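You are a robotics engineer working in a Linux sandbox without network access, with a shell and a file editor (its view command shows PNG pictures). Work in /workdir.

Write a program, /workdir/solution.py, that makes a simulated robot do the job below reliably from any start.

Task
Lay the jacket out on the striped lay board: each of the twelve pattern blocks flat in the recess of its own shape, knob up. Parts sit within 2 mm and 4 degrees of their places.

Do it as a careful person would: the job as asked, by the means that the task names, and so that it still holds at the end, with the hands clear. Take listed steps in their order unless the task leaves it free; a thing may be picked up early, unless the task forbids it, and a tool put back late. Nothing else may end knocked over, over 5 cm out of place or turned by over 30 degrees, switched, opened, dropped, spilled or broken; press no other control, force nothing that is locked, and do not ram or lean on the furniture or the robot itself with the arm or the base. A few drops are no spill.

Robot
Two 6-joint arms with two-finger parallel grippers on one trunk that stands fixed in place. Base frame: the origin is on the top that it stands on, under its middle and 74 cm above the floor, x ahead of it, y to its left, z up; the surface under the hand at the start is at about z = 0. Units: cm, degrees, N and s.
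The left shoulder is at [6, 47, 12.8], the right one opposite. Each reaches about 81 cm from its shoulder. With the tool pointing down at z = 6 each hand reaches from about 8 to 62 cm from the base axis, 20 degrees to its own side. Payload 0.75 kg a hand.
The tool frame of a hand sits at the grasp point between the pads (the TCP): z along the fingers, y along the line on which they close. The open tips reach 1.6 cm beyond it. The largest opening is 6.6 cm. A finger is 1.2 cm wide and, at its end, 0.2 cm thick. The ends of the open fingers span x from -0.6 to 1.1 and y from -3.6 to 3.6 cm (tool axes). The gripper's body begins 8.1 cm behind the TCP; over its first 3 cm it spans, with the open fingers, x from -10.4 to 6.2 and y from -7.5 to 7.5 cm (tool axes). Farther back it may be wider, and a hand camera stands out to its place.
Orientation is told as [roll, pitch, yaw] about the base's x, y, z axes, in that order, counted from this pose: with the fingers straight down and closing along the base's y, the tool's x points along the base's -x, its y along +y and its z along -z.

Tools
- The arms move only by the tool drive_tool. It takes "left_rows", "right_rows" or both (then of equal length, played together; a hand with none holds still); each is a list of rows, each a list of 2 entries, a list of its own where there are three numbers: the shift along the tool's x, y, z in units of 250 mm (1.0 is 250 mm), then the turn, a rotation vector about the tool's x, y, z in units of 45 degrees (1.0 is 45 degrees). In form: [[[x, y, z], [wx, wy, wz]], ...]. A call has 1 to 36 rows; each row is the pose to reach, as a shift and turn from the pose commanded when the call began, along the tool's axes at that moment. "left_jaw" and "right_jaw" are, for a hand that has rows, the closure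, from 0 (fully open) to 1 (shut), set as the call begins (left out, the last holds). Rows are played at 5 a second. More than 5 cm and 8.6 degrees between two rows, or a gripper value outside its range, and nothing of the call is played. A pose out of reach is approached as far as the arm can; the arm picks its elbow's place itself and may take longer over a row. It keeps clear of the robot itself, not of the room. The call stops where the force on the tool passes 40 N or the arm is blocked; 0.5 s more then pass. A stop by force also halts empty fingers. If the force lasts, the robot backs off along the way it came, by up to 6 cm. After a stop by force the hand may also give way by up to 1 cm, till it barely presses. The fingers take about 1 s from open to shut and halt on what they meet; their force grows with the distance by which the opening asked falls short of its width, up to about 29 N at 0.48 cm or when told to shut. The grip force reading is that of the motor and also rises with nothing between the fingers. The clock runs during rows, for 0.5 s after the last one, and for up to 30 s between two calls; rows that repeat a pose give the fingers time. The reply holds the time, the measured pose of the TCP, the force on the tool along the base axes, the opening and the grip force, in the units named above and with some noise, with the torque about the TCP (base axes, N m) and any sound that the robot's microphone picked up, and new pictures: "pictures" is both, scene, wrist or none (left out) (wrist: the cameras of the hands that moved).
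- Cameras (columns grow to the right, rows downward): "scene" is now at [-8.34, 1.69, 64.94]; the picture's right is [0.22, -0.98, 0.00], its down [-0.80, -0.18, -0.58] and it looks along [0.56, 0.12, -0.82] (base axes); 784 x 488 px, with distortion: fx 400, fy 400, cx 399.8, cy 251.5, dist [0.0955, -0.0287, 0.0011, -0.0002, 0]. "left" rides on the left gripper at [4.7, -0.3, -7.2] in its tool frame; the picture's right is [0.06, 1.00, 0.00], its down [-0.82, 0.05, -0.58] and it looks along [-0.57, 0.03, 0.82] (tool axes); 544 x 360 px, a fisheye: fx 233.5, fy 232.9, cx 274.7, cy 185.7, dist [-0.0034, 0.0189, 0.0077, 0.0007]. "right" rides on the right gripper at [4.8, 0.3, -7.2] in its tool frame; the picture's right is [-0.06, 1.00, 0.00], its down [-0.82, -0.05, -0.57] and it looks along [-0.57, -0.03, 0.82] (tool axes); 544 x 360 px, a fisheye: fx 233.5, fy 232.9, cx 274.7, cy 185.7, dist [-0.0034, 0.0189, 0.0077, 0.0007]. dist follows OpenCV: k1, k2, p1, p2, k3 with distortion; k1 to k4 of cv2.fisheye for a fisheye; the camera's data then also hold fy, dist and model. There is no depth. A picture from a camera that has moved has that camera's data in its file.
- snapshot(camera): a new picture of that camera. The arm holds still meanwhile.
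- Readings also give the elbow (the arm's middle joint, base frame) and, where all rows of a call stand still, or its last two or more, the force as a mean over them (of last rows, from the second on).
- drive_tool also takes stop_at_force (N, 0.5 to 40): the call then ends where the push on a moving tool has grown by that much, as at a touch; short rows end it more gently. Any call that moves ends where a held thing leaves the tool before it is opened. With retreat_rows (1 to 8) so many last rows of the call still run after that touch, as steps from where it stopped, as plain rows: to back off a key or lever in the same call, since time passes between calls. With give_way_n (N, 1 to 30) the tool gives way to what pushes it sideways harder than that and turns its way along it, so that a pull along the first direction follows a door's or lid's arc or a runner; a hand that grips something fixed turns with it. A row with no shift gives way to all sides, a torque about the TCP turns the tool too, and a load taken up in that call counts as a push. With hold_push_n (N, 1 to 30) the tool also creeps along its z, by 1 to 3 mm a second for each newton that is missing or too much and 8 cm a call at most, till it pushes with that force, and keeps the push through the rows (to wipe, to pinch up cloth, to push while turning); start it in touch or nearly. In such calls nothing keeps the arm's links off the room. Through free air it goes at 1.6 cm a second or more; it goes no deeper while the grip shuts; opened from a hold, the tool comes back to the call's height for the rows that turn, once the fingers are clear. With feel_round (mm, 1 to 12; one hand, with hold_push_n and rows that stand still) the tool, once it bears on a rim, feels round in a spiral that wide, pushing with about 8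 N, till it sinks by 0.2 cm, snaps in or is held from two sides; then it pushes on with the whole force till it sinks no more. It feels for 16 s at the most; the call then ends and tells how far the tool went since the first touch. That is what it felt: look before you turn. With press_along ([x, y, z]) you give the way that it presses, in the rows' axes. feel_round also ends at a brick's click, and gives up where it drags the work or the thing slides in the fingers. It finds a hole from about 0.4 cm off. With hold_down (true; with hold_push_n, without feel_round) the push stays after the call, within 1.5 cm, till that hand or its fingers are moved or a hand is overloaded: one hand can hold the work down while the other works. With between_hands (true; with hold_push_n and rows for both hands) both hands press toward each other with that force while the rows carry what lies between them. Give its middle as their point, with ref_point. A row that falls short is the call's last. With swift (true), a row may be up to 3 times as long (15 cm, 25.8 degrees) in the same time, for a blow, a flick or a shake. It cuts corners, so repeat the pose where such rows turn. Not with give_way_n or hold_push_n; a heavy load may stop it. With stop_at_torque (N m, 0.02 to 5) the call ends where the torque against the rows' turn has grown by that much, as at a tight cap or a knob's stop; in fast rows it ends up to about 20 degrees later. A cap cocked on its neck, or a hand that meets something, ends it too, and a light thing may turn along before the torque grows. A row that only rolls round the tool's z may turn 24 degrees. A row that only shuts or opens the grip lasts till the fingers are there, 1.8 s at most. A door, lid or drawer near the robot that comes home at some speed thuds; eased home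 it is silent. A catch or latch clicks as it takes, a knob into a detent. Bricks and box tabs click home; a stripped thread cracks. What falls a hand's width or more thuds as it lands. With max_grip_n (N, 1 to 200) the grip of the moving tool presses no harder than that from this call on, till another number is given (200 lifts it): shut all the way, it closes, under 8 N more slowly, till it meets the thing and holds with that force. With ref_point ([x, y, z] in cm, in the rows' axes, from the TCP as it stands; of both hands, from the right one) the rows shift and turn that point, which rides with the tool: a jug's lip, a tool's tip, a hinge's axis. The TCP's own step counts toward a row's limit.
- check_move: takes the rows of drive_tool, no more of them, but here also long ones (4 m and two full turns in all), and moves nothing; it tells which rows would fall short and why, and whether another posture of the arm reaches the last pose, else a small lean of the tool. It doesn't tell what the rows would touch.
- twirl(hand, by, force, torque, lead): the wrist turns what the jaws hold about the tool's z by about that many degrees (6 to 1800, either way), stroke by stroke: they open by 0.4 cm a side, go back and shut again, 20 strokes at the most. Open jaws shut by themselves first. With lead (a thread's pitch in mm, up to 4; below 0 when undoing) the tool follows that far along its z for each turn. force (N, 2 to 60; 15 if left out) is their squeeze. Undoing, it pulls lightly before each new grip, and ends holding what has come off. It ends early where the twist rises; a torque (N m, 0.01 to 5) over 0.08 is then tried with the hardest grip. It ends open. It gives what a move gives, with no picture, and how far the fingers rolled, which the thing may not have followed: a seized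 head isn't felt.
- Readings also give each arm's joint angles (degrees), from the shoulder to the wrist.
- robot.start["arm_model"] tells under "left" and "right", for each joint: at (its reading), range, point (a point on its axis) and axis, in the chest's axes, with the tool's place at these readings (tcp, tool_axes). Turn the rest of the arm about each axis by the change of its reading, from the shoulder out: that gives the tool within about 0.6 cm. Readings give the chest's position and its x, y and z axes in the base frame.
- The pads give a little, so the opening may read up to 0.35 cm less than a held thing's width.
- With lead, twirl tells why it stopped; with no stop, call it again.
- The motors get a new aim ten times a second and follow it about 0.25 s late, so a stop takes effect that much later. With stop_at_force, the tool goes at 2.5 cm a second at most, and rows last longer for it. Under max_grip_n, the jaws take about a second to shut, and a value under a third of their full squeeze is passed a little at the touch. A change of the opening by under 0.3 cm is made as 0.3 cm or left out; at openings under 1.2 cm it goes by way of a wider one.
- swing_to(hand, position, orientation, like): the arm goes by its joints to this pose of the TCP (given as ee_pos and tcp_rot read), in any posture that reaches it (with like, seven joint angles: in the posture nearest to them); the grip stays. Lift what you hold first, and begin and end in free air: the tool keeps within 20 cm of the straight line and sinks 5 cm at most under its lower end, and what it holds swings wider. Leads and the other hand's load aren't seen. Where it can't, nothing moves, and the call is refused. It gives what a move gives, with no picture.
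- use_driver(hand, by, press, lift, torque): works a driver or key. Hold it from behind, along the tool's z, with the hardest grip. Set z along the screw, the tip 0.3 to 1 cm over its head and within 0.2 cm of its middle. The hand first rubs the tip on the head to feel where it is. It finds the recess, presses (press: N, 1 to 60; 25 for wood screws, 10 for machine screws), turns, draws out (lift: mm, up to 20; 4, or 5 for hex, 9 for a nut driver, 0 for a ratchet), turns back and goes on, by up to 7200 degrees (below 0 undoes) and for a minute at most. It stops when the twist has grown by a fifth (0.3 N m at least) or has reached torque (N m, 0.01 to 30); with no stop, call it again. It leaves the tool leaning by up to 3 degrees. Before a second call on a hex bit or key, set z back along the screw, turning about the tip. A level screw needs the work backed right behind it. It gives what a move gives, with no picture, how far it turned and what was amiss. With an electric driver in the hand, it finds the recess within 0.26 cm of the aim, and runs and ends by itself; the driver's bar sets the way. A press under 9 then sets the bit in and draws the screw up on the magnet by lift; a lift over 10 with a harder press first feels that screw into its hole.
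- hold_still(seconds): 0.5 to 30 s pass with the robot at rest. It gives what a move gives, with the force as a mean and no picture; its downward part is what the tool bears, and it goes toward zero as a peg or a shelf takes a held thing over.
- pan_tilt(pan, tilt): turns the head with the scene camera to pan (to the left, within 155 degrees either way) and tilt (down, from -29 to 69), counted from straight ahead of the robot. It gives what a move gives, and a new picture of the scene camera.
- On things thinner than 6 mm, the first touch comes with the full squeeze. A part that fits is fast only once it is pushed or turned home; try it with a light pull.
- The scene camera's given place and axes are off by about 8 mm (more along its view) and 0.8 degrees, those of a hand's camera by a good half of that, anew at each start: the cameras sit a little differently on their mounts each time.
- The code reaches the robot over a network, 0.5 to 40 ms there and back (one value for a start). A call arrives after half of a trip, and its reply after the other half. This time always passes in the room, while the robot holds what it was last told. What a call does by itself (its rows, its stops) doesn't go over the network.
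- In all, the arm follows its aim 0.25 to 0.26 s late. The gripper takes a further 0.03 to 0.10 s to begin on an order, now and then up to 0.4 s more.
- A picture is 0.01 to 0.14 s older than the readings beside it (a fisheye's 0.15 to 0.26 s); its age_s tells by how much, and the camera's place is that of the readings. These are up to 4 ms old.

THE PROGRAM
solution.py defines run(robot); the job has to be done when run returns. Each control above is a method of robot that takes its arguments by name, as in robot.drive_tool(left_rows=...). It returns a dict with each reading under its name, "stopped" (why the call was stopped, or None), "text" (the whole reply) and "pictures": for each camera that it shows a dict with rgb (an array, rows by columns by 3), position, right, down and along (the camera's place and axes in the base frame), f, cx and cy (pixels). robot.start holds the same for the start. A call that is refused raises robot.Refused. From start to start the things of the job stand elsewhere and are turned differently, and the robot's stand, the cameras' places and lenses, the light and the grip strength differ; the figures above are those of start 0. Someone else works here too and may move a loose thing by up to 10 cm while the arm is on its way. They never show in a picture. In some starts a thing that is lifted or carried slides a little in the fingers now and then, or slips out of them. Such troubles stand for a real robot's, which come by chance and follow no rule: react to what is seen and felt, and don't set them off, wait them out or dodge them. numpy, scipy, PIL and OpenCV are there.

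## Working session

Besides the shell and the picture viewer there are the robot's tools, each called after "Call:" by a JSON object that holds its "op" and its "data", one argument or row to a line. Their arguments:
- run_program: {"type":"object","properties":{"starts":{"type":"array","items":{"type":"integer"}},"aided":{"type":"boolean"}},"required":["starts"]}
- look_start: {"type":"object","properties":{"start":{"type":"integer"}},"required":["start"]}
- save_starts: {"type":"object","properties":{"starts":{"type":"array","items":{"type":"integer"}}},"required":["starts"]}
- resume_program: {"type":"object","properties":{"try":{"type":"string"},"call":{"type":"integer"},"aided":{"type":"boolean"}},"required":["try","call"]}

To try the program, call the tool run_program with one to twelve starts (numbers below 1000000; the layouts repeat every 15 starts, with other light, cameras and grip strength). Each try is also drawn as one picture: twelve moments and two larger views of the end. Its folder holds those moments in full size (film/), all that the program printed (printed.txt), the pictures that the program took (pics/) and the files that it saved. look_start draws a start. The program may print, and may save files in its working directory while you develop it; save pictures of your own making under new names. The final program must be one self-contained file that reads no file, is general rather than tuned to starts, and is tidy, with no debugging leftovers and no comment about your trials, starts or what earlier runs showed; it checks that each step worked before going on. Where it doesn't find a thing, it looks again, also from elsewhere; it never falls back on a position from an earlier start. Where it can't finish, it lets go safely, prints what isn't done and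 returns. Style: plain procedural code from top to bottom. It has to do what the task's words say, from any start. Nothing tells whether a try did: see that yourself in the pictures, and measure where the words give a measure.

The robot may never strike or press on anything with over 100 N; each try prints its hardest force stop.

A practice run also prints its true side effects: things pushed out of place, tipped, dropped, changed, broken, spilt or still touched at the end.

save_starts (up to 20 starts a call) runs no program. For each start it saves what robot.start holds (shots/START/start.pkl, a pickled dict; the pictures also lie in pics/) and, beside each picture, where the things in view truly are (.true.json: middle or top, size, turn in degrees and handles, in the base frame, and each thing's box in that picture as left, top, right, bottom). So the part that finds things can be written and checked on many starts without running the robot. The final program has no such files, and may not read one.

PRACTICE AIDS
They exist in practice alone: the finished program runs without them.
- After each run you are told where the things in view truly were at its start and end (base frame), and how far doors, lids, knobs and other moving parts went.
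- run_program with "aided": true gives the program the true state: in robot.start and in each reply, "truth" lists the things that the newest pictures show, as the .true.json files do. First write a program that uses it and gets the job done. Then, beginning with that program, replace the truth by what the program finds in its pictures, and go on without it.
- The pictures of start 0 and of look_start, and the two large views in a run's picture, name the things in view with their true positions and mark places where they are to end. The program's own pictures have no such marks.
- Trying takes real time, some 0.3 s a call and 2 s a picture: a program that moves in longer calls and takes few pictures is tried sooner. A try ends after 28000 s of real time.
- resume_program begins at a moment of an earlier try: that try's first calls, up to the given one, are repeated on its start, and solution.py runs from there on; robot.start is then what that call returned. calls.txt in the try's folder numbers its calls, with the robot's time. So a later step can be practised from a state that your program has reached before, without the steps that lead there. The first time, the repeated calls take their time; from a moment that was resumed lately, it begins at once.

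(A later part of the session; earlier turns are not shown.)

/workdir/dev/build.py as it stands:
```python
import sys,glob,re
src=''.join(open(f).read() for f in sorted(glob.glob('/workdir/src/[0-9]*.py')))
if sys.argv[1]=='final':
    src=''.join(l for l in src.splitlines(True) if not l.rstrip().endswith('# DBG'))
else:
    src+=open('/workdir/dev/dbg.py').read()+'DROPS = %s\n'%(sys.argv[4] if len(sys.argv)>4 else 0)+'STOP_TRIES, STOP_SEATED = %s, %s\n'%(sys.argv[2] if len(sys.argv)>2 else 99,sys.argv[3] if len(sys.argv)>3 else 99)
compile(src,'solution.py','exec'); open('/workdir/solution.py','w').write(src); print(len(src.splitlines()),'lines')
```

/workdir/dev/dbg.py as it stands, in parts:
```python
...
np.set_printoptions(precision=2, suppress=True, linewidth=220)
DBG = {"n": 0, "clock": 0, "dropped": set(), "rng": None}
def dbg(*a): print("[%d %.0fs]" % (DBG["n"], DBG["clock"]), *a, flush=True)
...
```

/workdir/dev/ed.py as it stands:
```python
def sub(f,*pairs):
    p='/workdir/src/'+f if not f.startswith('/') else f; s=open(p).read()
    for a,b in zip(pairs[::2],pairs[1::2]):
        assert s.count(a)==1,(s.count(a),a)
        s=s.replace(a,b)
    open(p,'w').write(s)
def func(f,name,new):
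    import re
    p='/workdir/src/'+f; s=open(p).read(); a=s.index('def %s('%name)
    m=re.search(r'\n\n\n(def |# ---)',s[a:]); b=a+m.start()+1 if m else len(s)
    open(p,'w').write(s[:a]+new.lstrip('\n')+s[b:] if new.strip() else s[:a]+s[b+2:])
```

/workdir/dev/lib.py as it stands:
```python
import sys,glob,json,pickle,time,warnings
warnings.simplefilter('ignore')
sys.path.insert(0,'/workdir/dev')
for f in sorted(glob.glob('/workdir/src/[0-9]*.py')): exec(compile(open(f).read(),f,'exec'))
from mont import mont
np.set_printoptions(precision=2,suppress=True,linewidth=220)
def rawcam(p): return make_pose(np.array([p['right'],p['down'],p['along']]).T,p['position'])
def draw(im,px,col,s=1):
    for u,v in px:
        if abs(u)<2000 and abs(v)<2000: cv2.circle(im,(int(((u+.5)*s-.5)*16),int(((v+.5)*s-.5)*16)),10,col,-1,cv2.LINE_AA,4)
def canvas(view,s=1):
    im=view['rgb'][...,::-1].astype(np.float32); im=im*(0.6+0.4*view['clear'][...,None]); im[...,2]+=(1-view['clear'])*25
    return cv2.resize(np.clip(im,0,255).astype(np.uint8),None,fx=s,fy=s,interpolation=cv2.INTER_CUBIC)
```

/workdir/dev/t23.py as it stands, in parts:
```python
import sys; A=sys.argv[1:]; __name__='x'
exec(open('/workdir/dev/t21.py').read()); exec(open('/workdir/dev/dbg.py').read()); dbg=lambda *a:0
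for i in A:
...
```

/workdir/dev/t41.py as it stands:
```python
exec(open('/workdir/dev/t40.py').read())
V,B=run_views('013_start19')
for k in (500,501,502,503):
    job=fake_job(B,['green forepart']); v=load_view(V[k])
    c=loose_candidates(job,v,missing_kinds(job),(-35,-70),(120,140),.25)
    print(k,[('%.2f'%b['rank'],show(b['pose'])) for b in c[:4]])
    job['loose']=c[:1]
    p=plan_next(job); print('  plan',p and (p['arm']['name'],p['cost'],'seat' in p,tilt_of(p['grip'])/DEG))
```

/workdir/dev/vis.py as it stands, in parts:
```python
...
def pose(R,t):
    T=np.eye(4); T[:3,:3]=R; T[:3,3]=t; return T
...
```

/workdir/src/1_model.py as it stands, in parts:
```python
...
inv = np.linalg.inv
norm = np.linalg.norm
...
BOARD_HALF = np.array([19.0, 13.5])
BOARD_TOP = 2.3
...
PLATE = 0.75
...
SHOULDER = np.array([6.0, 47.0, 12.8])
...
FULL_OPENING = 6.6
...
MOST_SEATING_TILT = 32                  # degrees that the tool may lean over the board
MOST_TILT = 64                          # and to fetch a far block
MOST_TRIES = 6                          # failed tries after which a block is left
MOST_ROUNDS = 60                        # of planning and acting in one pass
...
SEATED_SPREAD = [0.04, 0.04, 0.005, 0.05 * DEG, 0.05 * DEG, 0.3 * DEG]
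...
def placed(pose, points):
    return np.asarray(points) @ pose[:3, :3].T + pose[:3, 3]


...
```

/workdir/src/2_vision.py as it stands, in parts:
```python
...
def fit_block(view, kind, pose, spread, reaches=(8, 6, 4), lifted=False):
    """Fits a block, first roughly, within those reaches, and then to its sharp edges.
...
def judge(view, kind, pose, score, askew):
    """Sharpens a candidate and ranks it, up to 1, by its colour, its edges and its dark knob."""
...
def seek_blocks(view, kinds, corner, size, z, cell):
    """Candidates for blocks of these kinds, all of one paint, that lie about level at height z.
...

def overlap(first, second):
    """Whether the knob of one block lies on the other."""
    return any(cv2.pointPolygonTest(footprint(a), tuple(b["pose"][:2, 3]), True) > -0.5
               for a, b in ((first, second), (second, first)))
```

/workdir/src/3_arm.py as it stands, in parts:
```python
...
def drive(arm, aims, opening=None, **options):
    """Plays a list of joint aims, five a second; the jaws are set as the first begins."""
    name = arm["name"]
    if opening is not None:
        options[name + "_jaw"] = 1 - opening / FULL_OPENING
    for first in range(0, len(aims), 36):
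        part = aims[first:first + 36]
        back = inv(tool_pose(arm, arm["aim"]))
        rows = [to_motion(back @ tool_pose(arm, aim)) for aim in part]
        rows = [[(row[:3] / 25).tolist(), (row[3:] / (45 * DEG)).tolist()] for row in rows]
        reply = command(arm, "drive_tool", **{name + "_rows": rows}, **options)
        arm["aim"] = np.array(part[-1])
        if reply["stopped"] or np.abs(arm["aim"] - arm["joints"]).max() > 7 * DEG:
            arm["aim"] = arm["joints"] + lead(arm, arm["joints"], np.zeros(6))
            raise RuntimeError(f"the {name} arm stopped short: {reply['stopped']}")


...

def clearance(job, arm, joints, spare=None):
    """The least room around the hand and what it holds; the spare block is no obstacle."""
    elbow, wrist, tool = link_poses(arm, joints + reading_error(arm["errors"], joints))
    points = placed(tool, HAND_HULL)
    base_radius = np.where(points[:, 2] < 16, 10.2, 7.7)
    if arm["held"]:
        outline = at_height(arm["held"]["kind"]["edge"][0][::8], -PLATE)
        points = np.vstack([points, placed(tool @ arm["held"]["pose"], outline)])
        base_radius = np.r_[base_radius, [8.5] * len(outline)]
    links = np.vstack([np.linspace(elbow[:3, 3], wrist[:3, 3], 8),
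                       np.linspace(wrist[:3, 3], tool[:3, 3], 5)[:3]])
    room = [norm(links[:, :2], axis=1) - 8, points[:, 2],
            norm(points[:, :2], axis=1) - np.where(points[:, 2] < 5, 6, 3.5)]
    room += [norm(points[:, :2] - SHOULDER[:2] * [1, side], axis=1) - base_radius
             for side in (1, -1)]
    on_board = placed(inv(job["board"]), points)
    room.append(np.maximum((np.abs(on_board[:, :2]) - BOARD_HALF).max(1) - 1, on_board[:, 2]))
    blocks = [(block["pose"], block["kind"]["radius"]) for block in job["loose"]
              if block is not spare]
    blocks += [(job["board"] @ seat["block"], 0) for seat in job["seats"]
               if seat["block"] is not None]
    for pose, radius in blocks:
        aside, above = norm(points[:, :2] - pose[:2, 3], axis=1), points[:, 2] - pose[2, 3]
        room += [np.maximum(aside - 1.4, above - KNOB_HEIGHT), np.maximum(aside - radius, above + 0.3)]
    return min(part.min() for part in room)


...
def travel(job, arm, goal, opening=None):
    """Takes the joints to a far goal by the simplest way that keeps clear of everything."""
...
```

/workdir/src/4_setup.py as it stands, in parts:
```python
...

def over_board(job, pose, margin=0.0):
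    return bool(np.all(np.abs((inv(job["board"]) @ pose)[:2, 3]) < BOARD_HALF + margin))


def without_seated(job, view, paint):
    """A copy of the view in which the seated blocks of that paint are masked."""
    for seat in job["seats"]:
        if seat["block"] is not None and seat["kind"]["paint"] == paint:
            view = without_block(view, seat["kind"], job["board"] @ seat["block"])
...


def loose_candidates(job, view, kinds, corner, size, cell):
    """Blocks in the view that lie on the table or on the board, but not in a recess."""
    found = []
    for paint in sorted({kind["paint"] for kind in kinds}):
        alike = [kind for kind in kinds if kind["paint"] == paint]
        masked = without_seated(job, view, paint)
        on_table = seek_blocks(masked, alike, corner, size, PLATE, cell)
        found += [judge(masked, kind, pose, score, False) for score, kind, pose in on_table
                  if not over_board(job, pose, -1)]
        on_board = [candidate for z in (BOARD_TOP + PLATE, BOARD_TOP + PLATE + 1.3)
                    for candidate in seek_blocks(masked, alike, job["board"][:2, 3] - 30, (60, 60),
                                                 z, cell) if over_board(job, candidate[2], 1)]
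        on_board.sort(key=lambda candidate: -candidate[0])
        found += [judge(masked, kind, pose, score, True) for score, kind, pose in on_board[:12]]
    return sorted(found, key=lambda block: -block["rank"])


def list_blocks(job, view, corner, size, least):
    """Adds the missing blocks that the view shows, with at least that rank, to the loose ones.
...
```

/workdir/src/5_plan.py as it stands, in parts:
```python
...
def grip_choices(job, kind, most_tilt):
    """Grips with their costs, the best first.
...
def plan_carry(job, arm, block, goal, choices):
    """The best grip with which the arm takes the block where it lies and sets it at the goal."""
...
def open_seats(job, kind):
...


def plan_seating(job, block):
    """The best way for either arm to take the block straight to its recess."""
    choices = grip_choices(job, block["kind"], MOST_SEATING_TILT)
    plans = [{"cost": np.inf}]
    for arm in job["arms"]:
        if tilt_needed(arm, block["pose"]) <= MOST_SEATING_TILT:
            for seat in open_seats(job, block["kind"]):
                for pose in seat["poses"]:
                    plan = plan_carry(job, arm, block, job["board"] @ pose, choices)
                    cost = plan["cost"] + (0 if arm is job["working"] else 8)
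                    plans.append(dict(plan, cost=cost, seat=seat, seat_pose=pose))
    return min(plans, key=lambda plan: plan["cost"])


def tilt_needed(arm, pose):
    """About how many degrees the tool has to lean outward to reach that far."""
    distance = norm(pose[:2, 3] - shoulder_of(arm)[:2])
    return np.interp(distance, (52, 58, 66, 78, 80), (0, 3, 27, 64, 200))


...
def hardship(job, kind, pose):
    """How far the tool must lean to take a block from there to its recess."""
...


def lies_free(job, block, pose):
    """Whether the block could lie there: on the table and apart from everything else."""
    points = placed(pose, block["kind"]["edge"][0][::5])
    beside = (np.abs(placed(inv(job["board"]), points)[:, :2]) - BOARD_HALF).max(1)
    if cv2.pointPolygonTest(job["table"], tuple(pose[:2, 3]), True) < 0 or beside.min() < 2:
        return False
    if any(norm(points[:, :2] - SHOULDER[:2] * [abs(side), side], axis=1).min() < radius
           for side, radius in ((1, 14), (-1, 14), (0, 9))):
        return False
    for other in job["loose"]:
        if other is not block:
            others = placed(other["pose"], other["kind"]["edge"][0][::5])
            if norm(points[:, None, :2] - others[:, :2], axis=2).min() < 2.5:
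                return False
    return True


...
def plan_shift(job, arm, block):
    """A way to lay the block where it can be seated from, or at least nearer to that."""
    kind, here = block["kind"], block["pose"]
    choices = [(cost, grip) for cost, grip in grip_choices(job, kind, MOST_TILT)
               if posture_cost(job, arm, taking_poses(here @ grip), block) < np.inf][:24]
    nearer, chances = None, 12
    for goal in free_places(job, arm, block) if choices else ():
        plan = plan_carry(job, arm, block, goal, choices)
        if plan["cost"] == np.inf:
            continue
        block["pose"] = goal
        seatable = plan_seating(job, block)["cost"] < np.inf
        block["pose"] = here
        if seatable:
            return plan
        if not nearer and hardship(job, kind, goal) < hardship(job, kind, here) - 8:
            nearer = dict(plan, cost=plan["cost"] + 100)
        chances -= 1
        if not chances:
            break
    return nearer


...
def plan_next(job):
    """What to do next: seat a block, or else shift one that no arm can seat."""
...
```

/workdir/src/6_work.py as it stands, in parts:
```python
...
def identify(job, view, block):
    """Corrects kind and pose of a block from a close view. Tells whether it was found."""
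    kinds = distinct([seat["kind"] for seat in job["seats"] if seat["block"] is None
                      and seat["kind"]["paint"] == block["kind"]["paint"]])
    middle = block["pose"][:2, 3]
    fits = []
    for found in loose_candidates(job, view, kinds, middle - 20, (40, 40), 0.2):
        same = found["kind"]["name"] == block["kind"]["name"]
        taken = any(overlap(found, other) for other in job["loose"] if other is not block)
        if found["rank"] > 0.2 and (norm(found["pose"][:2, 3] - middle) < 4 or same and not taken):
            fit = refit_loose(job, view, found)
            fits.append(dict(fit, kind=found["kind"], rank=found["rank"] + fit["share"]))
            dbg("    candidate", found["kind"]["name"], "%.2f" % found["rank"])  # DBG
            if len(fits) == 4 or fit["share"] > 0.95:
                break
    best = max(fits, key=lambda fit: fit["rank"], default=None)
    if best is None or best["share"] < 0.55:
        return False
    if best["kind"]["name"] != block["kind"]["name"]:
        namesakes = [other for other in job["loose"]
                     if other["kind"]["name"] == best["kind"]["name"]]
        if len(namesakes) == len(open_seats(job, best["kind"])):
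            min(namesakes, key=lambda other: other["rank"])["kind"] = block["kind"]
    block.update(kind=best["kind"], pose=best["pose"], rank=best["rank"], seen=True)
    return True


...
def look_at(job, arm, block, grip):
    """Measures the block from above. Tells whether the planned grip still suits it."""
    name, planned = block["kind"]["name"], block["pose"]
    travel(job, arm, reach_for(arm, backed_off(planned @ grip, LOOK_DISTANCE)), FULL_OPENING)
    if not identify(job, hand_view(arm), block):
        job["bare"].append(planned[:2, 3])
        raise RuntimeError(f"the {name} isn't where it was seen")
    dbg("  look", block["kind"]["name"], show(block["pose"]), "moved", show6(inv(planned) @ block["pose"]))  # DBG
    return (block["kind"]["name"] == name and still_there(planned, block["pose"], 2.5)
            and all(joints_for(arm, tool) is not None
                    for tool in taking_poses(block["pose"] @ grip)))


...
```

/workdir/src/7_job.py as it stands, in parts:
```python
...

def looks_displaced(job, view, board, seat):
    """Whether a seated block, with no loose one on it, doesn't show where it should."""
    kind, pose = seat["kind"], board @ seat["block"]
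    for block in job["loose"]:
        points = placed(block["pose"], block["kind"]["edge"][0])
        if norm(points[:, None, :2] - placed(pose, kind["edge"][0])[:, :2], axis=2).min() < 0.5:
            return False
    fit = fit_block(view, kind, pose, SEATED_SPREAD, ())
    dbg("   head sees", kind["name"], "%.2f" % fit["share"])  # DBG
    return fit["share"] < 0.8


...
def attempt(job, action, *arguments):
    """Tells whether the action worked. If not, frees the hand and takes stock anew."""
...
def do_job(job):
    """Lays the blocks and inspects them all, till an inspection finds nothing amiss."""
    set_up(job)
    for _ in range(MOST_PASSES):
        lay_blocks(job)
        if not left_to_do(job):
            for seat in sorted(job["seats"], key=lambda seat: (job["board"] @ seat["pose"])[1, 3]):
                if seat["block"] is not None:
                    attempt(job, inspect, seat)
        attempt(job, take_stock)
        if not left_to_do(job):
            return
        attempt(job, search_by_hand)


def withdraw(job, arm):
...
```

```bash
cd /workdir && python3 - <<'E'
import sys; sys.path.insert(0,'dev')
from ed import *
sub('3_arm.py','options[name + "_jaw"] = 1 - opening / FULL_OPENING','options[name + "_jaw"] = max(0.0, 1 - opening / FULL_OPENING)')
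func('4_setup.py','over_board','''
def beside_board(job, points):
    """How far each point lies outside the board's rim, seen from above."""
    return (np.abs(placed(inv(job["board"]), points)[..., :2]) - BOARD_HALF).max(-1)


def meets_board(job, kind, pose, margin):
    """Whether a block in that pose reaches over the board, or to within the margin of it."""
    return beside_board(job, placed(pose, kind["edge"][0])).min() < margin
''')
func('4_setup.py','loose_candidates','''
def loose_candidates(job, view, kinds, corner, size, cell):
    """Blocks in the view that lie on the table, or on or against the board, but not in a recess."""
    found = []
    for paint in sorted({kind["paint"] for kind in kinds}):
        alike = [kind for kind in kinds if kind["paint"] == paint]
        masked = without_seated(job, view, paint)
        on_table = seek_blocks(masked, alike, corner, size, PLATE, cell)
        found += [judge(masked, kind, pose, score, False) for score, kind, pose in on_table
                  if not meets_board(job, kind, pose, -0.5)]
        on_board = [(score, kind, pose) for z in (BOARD_TOP + PLATE, BOARD_TOP + PLATE + 1.3)
                    for score, kind, pose
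                    in seek_blocks(masked, alike, job["board"][:2, 3] - 36, (72, 72), z, cell)
                    if meets_board(job, kind, pose, 0)]
        on_board.sort(key=lambda candidate: -candidate[0])
        found += [judge(masked, kind, pose, score, True) for score, kind, pose in on_board[:12]]
    return sorted(found, key=lambda block: -block["rank"])
''')
E
grep -n "over_board\|BOARD_HALF" src/*.py dev/dbg.py; python3 dev/t41.py
```

```text
src/1_model.py:21:BOARD_HALF = np.array([19.0, 13.5])
src/2_vision.py:181:    points, normals = edge_points(BOARD_HALF * [(-1, -1), (1, -1), (1, 1), (-1, 1)], 0.3)
src/3_arm.py:214:    room.append(np.maximum((np.abs(on_board[:, :2]) - BOARD_HALF).max(1) - 1, on_board[:, 2]))
src/4_setup.py:50:    return (np.abs(placed(inv(job["board"]), points)[..., :2]) - BOARD_HALF).max(-1)
src/4_setup.py:221:    corners = at_height(BOARD_HALF * [(-1, -1), (1, -1), (1, 1), (-1, 1)], 0)
src/5_plan.py:113:    beside = (np.abs(placed(inv(job["board"]), points)[:, :2]) - BOARD_HALF).max(1)
src/5_plan.py:132:             if not over_board(job, spot, 3) and tilt_needed(arm, spot) <= MOST_TILT]
src/5_plan.py:168:    return (100 * over_board(job, block["pose"], 2) + 40 * block.get("seen", 0) - plan["cost"]
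src/5_plan.py:181:        if not plans or over_board(job, block["pose"], 2):
src/6_work.py:18:    if over_board(job, block["pose"], block["kind"]["radius"] / 2):
src/6_work.py:156:    rim = edge_points(BOARD_HALF * [(-1, -1), (1, -1), (1, 1), (-1, 1)], 1)[0]
dev/dbg.py:23:        if joints is not None and over_board(job, pose, 1): break
500 [('0.93', '(14.63 -12.81 3.38 yaw 92.7 tilt 36.2)'), ('0.93', '(14.95 -12.93 2.52 yaw 91.7 tilt 33.3)'), ('0.59', '(14.15 -11.98 4.58 yaw -88.2 tilt 2.0)'), ('0.53', '(14.75 -12.24 2.76 yaw -87.1 tilt 33.3)')]Traceback (most recent call last):
  File "/workdir/dev/t41.py", line 8, in <module>
    p=plan_next(job); print('  plan',p and (p['arm']['name'],p['cost'],'seat' in p,tilt_of(p['grip'])/DEG))
  File "/workdir/src/5_plan.py", line 183, in plan_next
    return max(plans, key=lambda plan: urgency(job, plan), default=None)
  File "/workdir/src/5_plan.py", line 183, in <lambda>
    return max(plans, key=lambda plan: urgency(job, plan), default=None)
                                       ~~~~~~~^^^^^^^^^^^
  File "/workdir/src/5_plan.py", line 168, in urgency
    return (100 * over_board(job, block["pose"], 2) + 40 * block.get("seen", 0) - plan["cost"]
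                  ^^^^^^^^^^
NameError: name 'over_board' is not defined. Did you mean: 'seek_board'?
```

```bash
cd /workdir && python3 - <<'E'
import sys; sys.path.insert(0,'dev')
from ed import *
sub('4_setup.py','''def beside_board(job, points):
    """How far each point lies outside the board's rim, seen from above."""
    return (np.abs(placed(inv(job["board"]), points)[..., :2]) - BOARD_HALF).max(-1)


def meets_board(job, kind, pose, margin):
    """Whether a block in that pose reaches over the board, or to within the margin of it."""
    return beside_board(job, placed(pose, kind["edge"][0])).min() < margin
''','''def meets_board(job, kind, pose, margin=0.0):
    """Whether a block in that pose reaches over the board, or to within the margin of it."""
    return beside_board(job, placed(pose, kind["edge"][0])).min() < margin
''','if meets_board(job, kind, pose, 0)]','if meets_board(job, kind, pose)]')
sub('3_arm.py','''def clearance(job, arm, joints, spare=None):''','''def beside_board(job, points):
    """How far each point lies outside the board's rim, seen from above."""
    return (np.abs(placed(inv(job["board"]), points)[..., :2]) - BOARD_HALF).max(-1)


def clearance(job, arm, joints, spare=None):''','''    on_board = placed(inv(job["board"]), points)
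    room.append(np.maximum((np.abs(on_board[:, :2]) - BOARD_HALF).max(1) - 1, on_board[:, 2]))
''','''    room.append(np.maximum(beside_board(job, points) - 1, points[:, 2] - BOARD_TOP))
''')
sub('5_plan.py','''    beside = (np.abs(placed(inv(job["board"]), points)[:, :2]) - BOARD_HALF).max(1)
    if cv2.pointPolygonTest(job["table"], tuple(pose[:2, 3]), True) < 0 or beside.min() < 2:
''','''    if (cv2.pointPolygonTest(job["table"], tuple(pose[:2, 3]), True) < 0
            or meets_board(job, block["kind"], pose, 2)):
''','if not over_board(job, spot, 3) and tilt_needed','if beside_board(job, spot[:3, 3]) > 3 and tilt_needed',
'''    return (100 * over_board(job, block["pose"], 2) + 40 * block.get("seen", 0) - plan["cost"]
            - 25 * len(job["failed"].get(block["kind"]["name"], [])))
''','''    return (100 * meets_board(job, block["kind"], block["pose"]) + 40 * bool(block.get("looks"))
            - plan["cost"] - 50 * len(job["failed"].get(block["kind"]["name"], [])))
''','if not plans or over_board(job, block["pose"], 2):','if not plans or meets_board(job, block["kind"], block["pose"]):')
sub('6_work.py','if over_board(job, block["pose"], block["kind"]["radius"] / 2):','if meets_board(job, block["kind"], block["pose"], 0.5):',
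'rank=best["rank"], seen=True)','rank=best["rank"])',
'''    name, planned = block["kind"]["name"], block["pose"]
    travel(''','''    name, planned = block["kind"]["name"], block["pose"]
    block["looks"] = block.get("looks", 0) + 1
    if block["looks"] > MOST_LOOKS:
        raise RuntimeError(f"the {name} shows in another pose at every look")
    travel(''')
sub('1_model.py','MOST_TRIES = 6 ','MOST_LOOKS = 4                          # at a block without taking it, in one try\nMOST_TRIES = 6 ')
sub('/workdir/dev/dbg.py','over_board(job, pose, 1)','beside_board(job, pose[:3, 3]) < DROP_MARGIN','DBG = {"n"','DROP_MARGIN = 1\nDBG = {"n"')
E
grep -n "over_board" src/*.py dev/*.py | cut -c1-100; python3 dev/t41.py; cat dev/t23.py; ls /tmp/s_old*
```

```text
500 [('0.93', '(14.63 -12.81 3.38 yaw 92.7 tilt 36.2)'), ('0.93', '(14.95 -12.93 2.52 yaw 91.7 tilt 33.3)'), ('0.59', '(14.15 -11.98 4.58 yaw -88.2 tilt 2.0)'), ('0.53', '(14.75 -12.24 2.76 yaw -87.1 tilt 33.3)')]
  plan ('right', np.float64(8.307111936243663), True, np.float64(0.0))
501 [('0.92', '(14.52 -12.82 3.37 yaw 93.0 tilt 37.4)'), ('0.92', '(14.91 -12.96 2.42 yaw 91.8 tilt 33.5)'), ('0.58', '(14.04 -11.97 4.51 yaw -88.2 tilt 2.9)'), ('0.57', '(14.61 -12.23 3.04 yaw -89.3 tilt 8.2)')]
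  plan ('right', np.float64(8.56115616574828), True, np.float64(0.0))
502 [('0.93', '(14.63 -12.39 3.14 yaw 92.3 tilt 35.7)'), ('0.92', '(14.92 -12.55 2.42 yaw 91.5 tilt 33.1)'), ('0.59', '(13.98 -11.37 4.75 yaw -88.9 tilt 0.3)'), ('0.57', '(14.51 -11.72 3.32 yaw -89.8 tilt 5.4)')]
  plan ('right', np.float64(8.193132011142048), True, np.float64(0.0))
503 [('0.92', '(14.77 -13.32 2.52 yaw 91.9 tilt 33.7)'), ('0.81', '(14.11 -13.25 4.35 yaw 91.5 tilt 0.0)'), ('0.56', '(13.96 -12.54 4.47 yaw -87.3 tilt 4.0)'), ('0.54', '(14.36 -12.62 3.42 yaw -87.4 tilt 6.0)')]
  plan ('right', np.float64(8.079861843851917), True, np.float64(0.0))
import sys; A=sys.argv[1:]; __name__='x'
exec(open('/workdir/dev/t21.py').read()); exec(open('/workdir/dev/dbg.py').read()); dbg=lambda *a:0
for i in A:
    p=None
    if ':' in i: i,f=i.split(':'); p=pic(f)
    v,B,T=head(int(i),p); job={'board':B,'seats':seats,'loose':[],'bare':[],'arms':[{'side':1},{'side':-1}]}; t0=time.time()
    out=[]
    for least in (.62,.42):
        n=len(job['loose'])
        if missing_kinds(job): list_blocks(job,v,(-35,-70),(120,140),least)
        for b in job['loose'][n:]:
            t=min(T,key=lambda t:norm(t['pose'][:2,3]-b['pose'][:2,3])); d=norm(t['pose'][:2,3]-b['pose'][:2,3]); dy=abs(wrapped(yaw_of(b['pose'])-yaw_of(t['pose'])))/DEG
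            if 'belt' in t['kind']['name']: dy=min(dy,180-dy)
            if d>1 or dy>8 or t['kind']['name']!=b['kind']['name']: out.append('%s/%s r%.2f d%.1f y%d'%(b['kind']['name'],t['kind']['name'],b['rank'],d,dy))
    print(i,len(job['loose']),'%.0fs'%(time.time()-t0),*out,flush=True)
/tmp/s_old0.txt
/tmp/s_old1.txt
```

```bash
cd /workdir && (OMP_NUM_THREADS=1 python3 dev/t23.py $(seq 0 2 54) > /tmp/s_new0.txt 2>&1 & OMP_NUM_THREADS=1 python3 dev/t23.py $(seq 1 2 53) > /tmp/s_new1.txt 2>&1; wait); paste <(cat /tmp/s_old0.txt /tmp/s_old1.txt | sort -n | cut -c1-70) <(cat /tmp/s_new0.txt /tmp/s_new1.txt | sort -n | cut -c1-90) | column -t -s$'\t'
```

```text
bash: column: command not found
```

```bash
cd /workdir && paste <(cat /tmp/s_old0.txt /tmp/s_old1.txt | sort -n | cut -c1-70) <(cat /tmp/s_new0.txt /tmp/s_new1.txt | sort -n | cut -c1-120)
```

```text
0 11 8s	0 11 16s
1 12 6s tan pocket/green forepart r0.53 d29.7 y14	1 12 13s tan pocket/green forepart r0.54 d29.7 y14
2 10 5s	2 10 11s
3 12 11s	3 12 14s
4 10 7s tan pocket/tan pocket r0.73 d0.2 y82	4 10 13s tan pocket/tan pocket r0.73 d0.2 y82
5 10 5s	5 10 12s
6 10 6s	6 10 11s
7 11 5s	7 11 12s
8 9 5s	8 9 11s
9 12 6s	9 12 13s
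10 11 7s tan pocket/tan pocket r0.59 d0.3 y161	10 11 15s tan pocket/tan pocket r0.59 d0.3 y161
11 12 7s	11 12 15s
12 9 5s	12 9 10s
13 12 6s	13 12 11s
14 12 5s	14 12 11s
15 9 5s	15 9 11s
16 10 5s	16 10 12s
17 11 5s	17 11 11s
18 12 9s	18 12 12s
19 11 5s tan pocket/tan pocket r0.68 d0.4 y84	19 11 10s tan pocket/tan pocket r0.68 d0.4 y84
20 11 5s tan pocket/tan pocket r0.55 d0.6 y76	20 11 11s tan pocket/tan pocket r0.55 d0.6 y76
21 10 4s tan pocket/tan pocket r0.70 d0.1 y90	21 10 10s tan pocket/tan pocket r0.70 d0.1 y90
22 12 5s	22 12 13s
23 9 6s	23 9 11s
24 12 7s tan pocket/tan pocket r0.52 d0.8 y91	24 12 14s tan pocket/tan pocket r0.52 d0.8 y91
25 10 5s	25 10 11s
26 12 6s	26 12 12s
27 11 12s tan collar/tan collar r0.56 d0.6 y8	27 11 13s tan collar/tan collar r0.56 d0.6 y8
28 12 13s	28 12 14s
29 12 5s	29 12 11s
30 10 5s	30 10 10s
31 11 5s	31 11 10s
32 10 7s	32 10 14s
33 12 14s	33 12 17s
34 11 6s tan pocket/tan pocket r0.55 d0.3 y97 tan pocket/green forepar	34 11 14s tan pocket/tan pocket r0.55 d0.3 y97 tan pocket/green forepart r0.47 d30.8 y64
35 11 6s tan pocket/tan pocket r0.73 d0.5 y166	35 11 13s tan pocket/tan pocket r0.73 d0.5 y166
36 11 6s	36 11 12s
37 11 7s	37 11 14s
38 10 5s	38 10 10s
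39 11 6s tan pocket/tan pocket r0.83 d0.1 y173 tan collar/tan collar r	39 11 12s tan pocket/tan pocket r0.83 d0.1 y173 tan collar/tan collar r0.44 d0.4 y12
40 12 8s tan pocket/tan pocket r0.61 d0.6 y91	40 12 17s tan pocket/tan pocket r0.61 d0.6 y91
41 12 5s	41 12 14s
42 10 9s	42 10 12s
43 12 8s	43 12 17s
44 12 4s	44 12 9s
45 11 7s tan pocket/tan pocket r0.87 d0.6 y179	45 11 14s tan pocket/tan pocket r0.87 d0.6 y179
46 10 4s	46 10 10s
47 11 5s tan pocket/tan pocket r0.42 d0.3 y171	47 11 11s tan pocket/tan pocket r0.42 d0.3 y171
48 12 9s	48 12 11s
49 11 6s tan pocket/tan pocket r0.75 d0.3 y83	49 11 13s tan pocket/tan pocket r0.75 d0.3 y83
50 11 6s tan pocket/tan pocket r0.61 d0.1 y32 tan undersleeve/tan unde	50 12 16s tan pocket/tan pocket r0.61 d0.1 y32 tan pocket/tan forepart r0.55 d43.6 y3 tan undersleeve/tan undersleeve r0
51 11 5s	51 11 13s
52 11 4s	52 12 12s tan undersleeve/tan belt r0.59 d2.9 y11
53 9 6s tan pocket/tan pocket r0.54 d0.2 y167	53 9 13s tan pocket/tan pocket r0.53 d0.2 y167
54 9 7s	54 9 15s
```

```bash
cd /workdir && python3 - <<'E'
import sys; sys.path.insert(0,'dev')
from ed import *
sub('2_vision.py','''def overlap(first, second):''','''def gap(job_blocks, kind, pose):
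    """The least distance, seen from above, from the edge of a block in that pose to any of these."""
    points = placed(pose, kind["edge"][0][::3])[:, None, :2]
    return min((norm(points - placed(block["pose"], block["kind"]["edge"][0][::3])[:, :2], axis=2).min()
                for block in job_blocks), default=np.inf)


def overlap(first, second):'''.replace('job_blocks','blocks'))
func('5_plan.py','plan_seating','''
def plan_seating(job, block):
    """The best way for either arm to take the block straight to a recess that is clear."""
    kind = block["kind"]
    choices = grip_choices(job, kind, MOST_SEATING_TILT)
    arms = [arm for arm in job["arms"] if tilt_needed(arm, block["pose"]) <= MOST_SEATING_TILT]
    in_the_way = [other for other in job["loose"]
                  if other is not block and meets_board(job, other["kind"], other["pose"])]
    plans = [{"cost": np.inf}]
    for seat in open_seats(job, kind):
        for pose in seat["poses"]:
            for arm in arms if gap(in_the_way, kind, job["board"] @ pose) > 1.5 else ():
                plan = plan_carry(job, arm, block, job["board"] @ pose, choices)
                cost = plan["cost"] + (0 if arm is job["working"] else 8)
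                plans.append(dict(plan, cost=cost, seat=seat, seat_pose=pose))
    return min(plans, key=lambda plan: plan["cost"])
''')
func('5_plan.py','lies_free','''
def lies_free(job, block, pose):
    """Whether the block could lie there: on the table and apart from everything else."""
    kind = block["kind"]
    points = placed(pose, kind["edge"][0][::5])[:, :2]
    return (cv2.pointPolygonTest(job["table"], tuple(pose[:2, 3]), True) >= 0
            and not meets_board(job, kind, pose, 2)
            and all(norm(points - SHOULDER[:2] * [abs(side), side], axis=1).min() > radius
                    for side, radius in ((1, 14), (-1, 14), (0, 9)))
            and gap([other for other in job["loose"] if other is not block], kind, pose) > 2.5)
''')
sub('5_plan.py','''        if not nearer and hardship(job, kind, goal) < hardship(job, kind, here) - 8:
''','''        if not nearer and (meets_board(job, kind, here)
                           or hardship(job, kind, goal) < hardship(job, kind, here) - 8):
''')
func('7_job.py','looks_displaced','''
def looks_displaced(job, view, board, seat):
    """Whether a seated block, with no loose one on it, doesn't show where it should."""
    kind, pose = seat["kind"], board @ seat["block"]
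    if gap(job["loose"], kind, pose) < 0.5:
        return False
    fit = fit_block(view, kind, pose, SEATED_SPREAD, ())
    dbg("   head sees", kind["name"], "%.2f" % fit["share"])  # DBG
    return fit["share"] < 0.8
''')
sub('7_job.py','''            return
        attempt(job, search_by_hand)
''','''            return
        if plan_next(job) is None:
            job["loose"] = []
        attempt(job, search_by_hand)
''')
E
python3 dev/t41.py; cat dev/tplan.py
```

```text
500 [('0.93', '(14.63 -12.81 3.38 yaw 92.7 tilt 36.2)'), ('0.93', '(14.95 -12.93 2.52 yaw 91.7 tilt 33.3)'), ('0.59', '(14.15 -11.98 4.58 yaw -88.2 tilt 2.0)'), ('0.53', '(14.75 -12.24 2.76 yaw -87.1 tilt 33.3)')]
  plan ('right', np.float64(8.307111936243663), True, np.float64(0.0))
501 [('0.92', '(14.52 -12.82 3.37 yaw 93.0 tilt 37.4)'), ('0.92', '(14.91 -12.96 2.42 yaw 91.8 tilt 33.5)'), ('0.58', '(14.04 -11.97 4.51 yaw -88.2 tilt 2.9)'), ('0.57', '(14.61 -12.23 3.04 yaw -89.3 tilt 8.2)')]
  plan ('right', np.float64(8.56115616574828), True, np.float64(0.0))
502 [('0.93', '(14.63 -12.39 3.14 yaw 92.3 tilt 35.7)'), ('0.92', '(14.92 -12.55 2.42 yaw 91.5 tilt 33.1)'), ('0.59', '(13.98 -11.37 4.75 yaw -88.9 tilt 0.3)'), ('0.57', '(14.51 -11.72 3.32 yaw -89.8 tilt 5.4)')]
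  plan ('right', np.float64(8.193132011142048), True, np.float64(0.0))
503 [('0.92', '(14.77 -13.32 2.52 yaw 91.9 tilt 33.7)'), ('0.81', '(14.11 -13.25 4.35 yaw 91.5 tilt 0.0)'), ('0.56', '(13.96 -12.54 4.47 yaw -87.3 tilt 4.0)'), ('0.54', '(14.36 -12.62 3.42 yaw -87.4 tilt 6.0)')]
  plan ('right', np.float64(8.079861843851917), True, np.float64(0.0))
exec(open('/workdir/dev/lib.py').read())
class Rb: pass
KN={1:0,4:1,2:2,3:3,5:4,10:5,6:6,9:7,7:8,8:9,11:10,12:11}
FL={2,5,9,4,11,12}
def truth_job(i,rng=None):
    s=pickle.load(open(f'/workdir/shots/{i}/start.pkl','rb')); rb=Rb(); rb.start=s
    tr=json.load(open(f'/workdir/shots/{i}/pics/000_scene.true.json')); tr=tr if isinstance(tr,list) else tr['things']
    job={'robot':rb,'seats':build_seats(),'arms':[make_arm(rb,n) for n in SIDES],'failed':{},'working':None,'loose':[]}
    job['board']=level_pose(*tr[0]['centre'][:2],BOARD_TOP,tr[0]['yaw']*DEG)
    for k in range(1,13):
        kind=job['seats'][KN[k]]['kind']; o=kind['outline']; c=(o.max(0)+o.min(0))/2
        job['loose'].append({'kind':kind,'pose':level_pose(*tr[k]['centre'][:2],PLATE,(tr[k]['yaw']+180*(k in FL))*DEG)@level_pose(-c[0],-c[1],0)})
    corners = at_height(BOARD_HALF * [(-1, -1), (1, -1), (1, 1), (-1, 1)], 0)
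    job['table']=cv2.convexHull(np.float32([b['pose'][:3,3] for b in job['loose']]+list(placed(job['board'],corners))+[shoulder_of(a) for a in job['arms']])[:,:2].copy())
    return job
if __name__=='__main__':
  for i in map(int,sys.argv[1:]):
    job=truth_job(i); out=[]; t0=time.time(); tm=0
    for a in job['arms']: a['errors'][:6]=np.random.default_rng(i).normal(0,1.2,6)*DEG
    for n in range(25):
        if not job['loose']: break
        t1=time.time(); p=plan_next(job); tm=max(tm,time.time()-t1)
        if not p: out.append('STUCK %s'%[(b['kind']['name'],b['pose'][:2,3]) for b in job['loose']]); break
        b=p['block']; job['working']=p['arm']; nm=b['kind']['name']
        out.append('%s%s:%s t%d h%d%s'%(nm[0],nm.split()[1][:2],p['arm']['name'][0],round(tilt_of(p['grip'])/DEG),round(np.arctan2(-p['grip'][0,1],p['grip'][1,1])/DEG),'' if p.get('seat') else ' SHIFT %s->%s'%(b['pose'][:2,3],p['goal'][:2,3])))
        if p.get('seat'): p['seat']['block']=p['seat_pose']; job['loose']=[x for x in job['loose'] if x is not b]
        else: b['pose']=p['goal']
    print(i,'%.0fs max %.0f'%(time.time()-t0,tm),' | '.join(out),flush=True)
```

```bash
cd /workdir && sed -i 's/^DROP_MARGIN = 1/DROP_MARGIN = 4/' dev/dbg.py && (python3 dev/tplan.py 0 2 4 6 8 10 12 14 | cut -c1-60 & python3 dev/tplan.py 1 3 5 7 9 11 13 | grep -c STUCK; wait); python3 dev/build.py dev 18 99 6; cat dev/sum.py
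```

```text
0
0 11s max 2 tsl:l t0 h90 | tco:l t0 h90 | gba:l t0 h-90 | gf
2 4s max 0 tba:r t0 h90 | gun:r t0 h90 | tfo:r t0 h80 | gsl:
4 6s max 1 tba:r t0 h-90 | gsl:r t0 h90 | tfo:r t0 h80 | tun
6 4s max 0 tfo:r t0 h90 | gun:r t0 h90 | tpo:r t0 h-90 | gfo
8 8s max 1 tfo:r t0 h90 | gun:r t0 h90 | tba:r t0 h90 | gfo:
10 5s max 1 tba:r t0 h-90 | tbe:r t0 h90 | tpo:r t0 h-90 | g
12 6s max 1 gba:l t0 h-90 | gfo:l t0 h90 | tsl:l t0 h-90 | t
14 7s max 1 gba:l t0 h-90 | tpo:l t0 h90 | tco:l t0 h90 | gf
1765 lines
import sys,glob,re
for d in sorted(glob.glob('/workdir/runs/%s*'%sys.argv[1]),key=lambda d:int(d.split('start')[-1])):
    L=[l.rstrip() for l in open(d+'/printed.txt') if not l.startswith('LOG ') and l.strip()]
    n=lambda s:sum(s in l for l in L)
    print('==',d.split('/')[-1],'plans',n('PLAN'),'bearing',n('bearing'),'stirred',n('stirred'),'hoverF',n('hover miss False'),'|',L[-1][:150])
    for k,l in enumerate(L[:-1]):
        if not l.startswith('[') or '!!' in l: print('    ',L[k-1].split(']')[0][:12] if not l.startswith('[') else '',l[:200])
```

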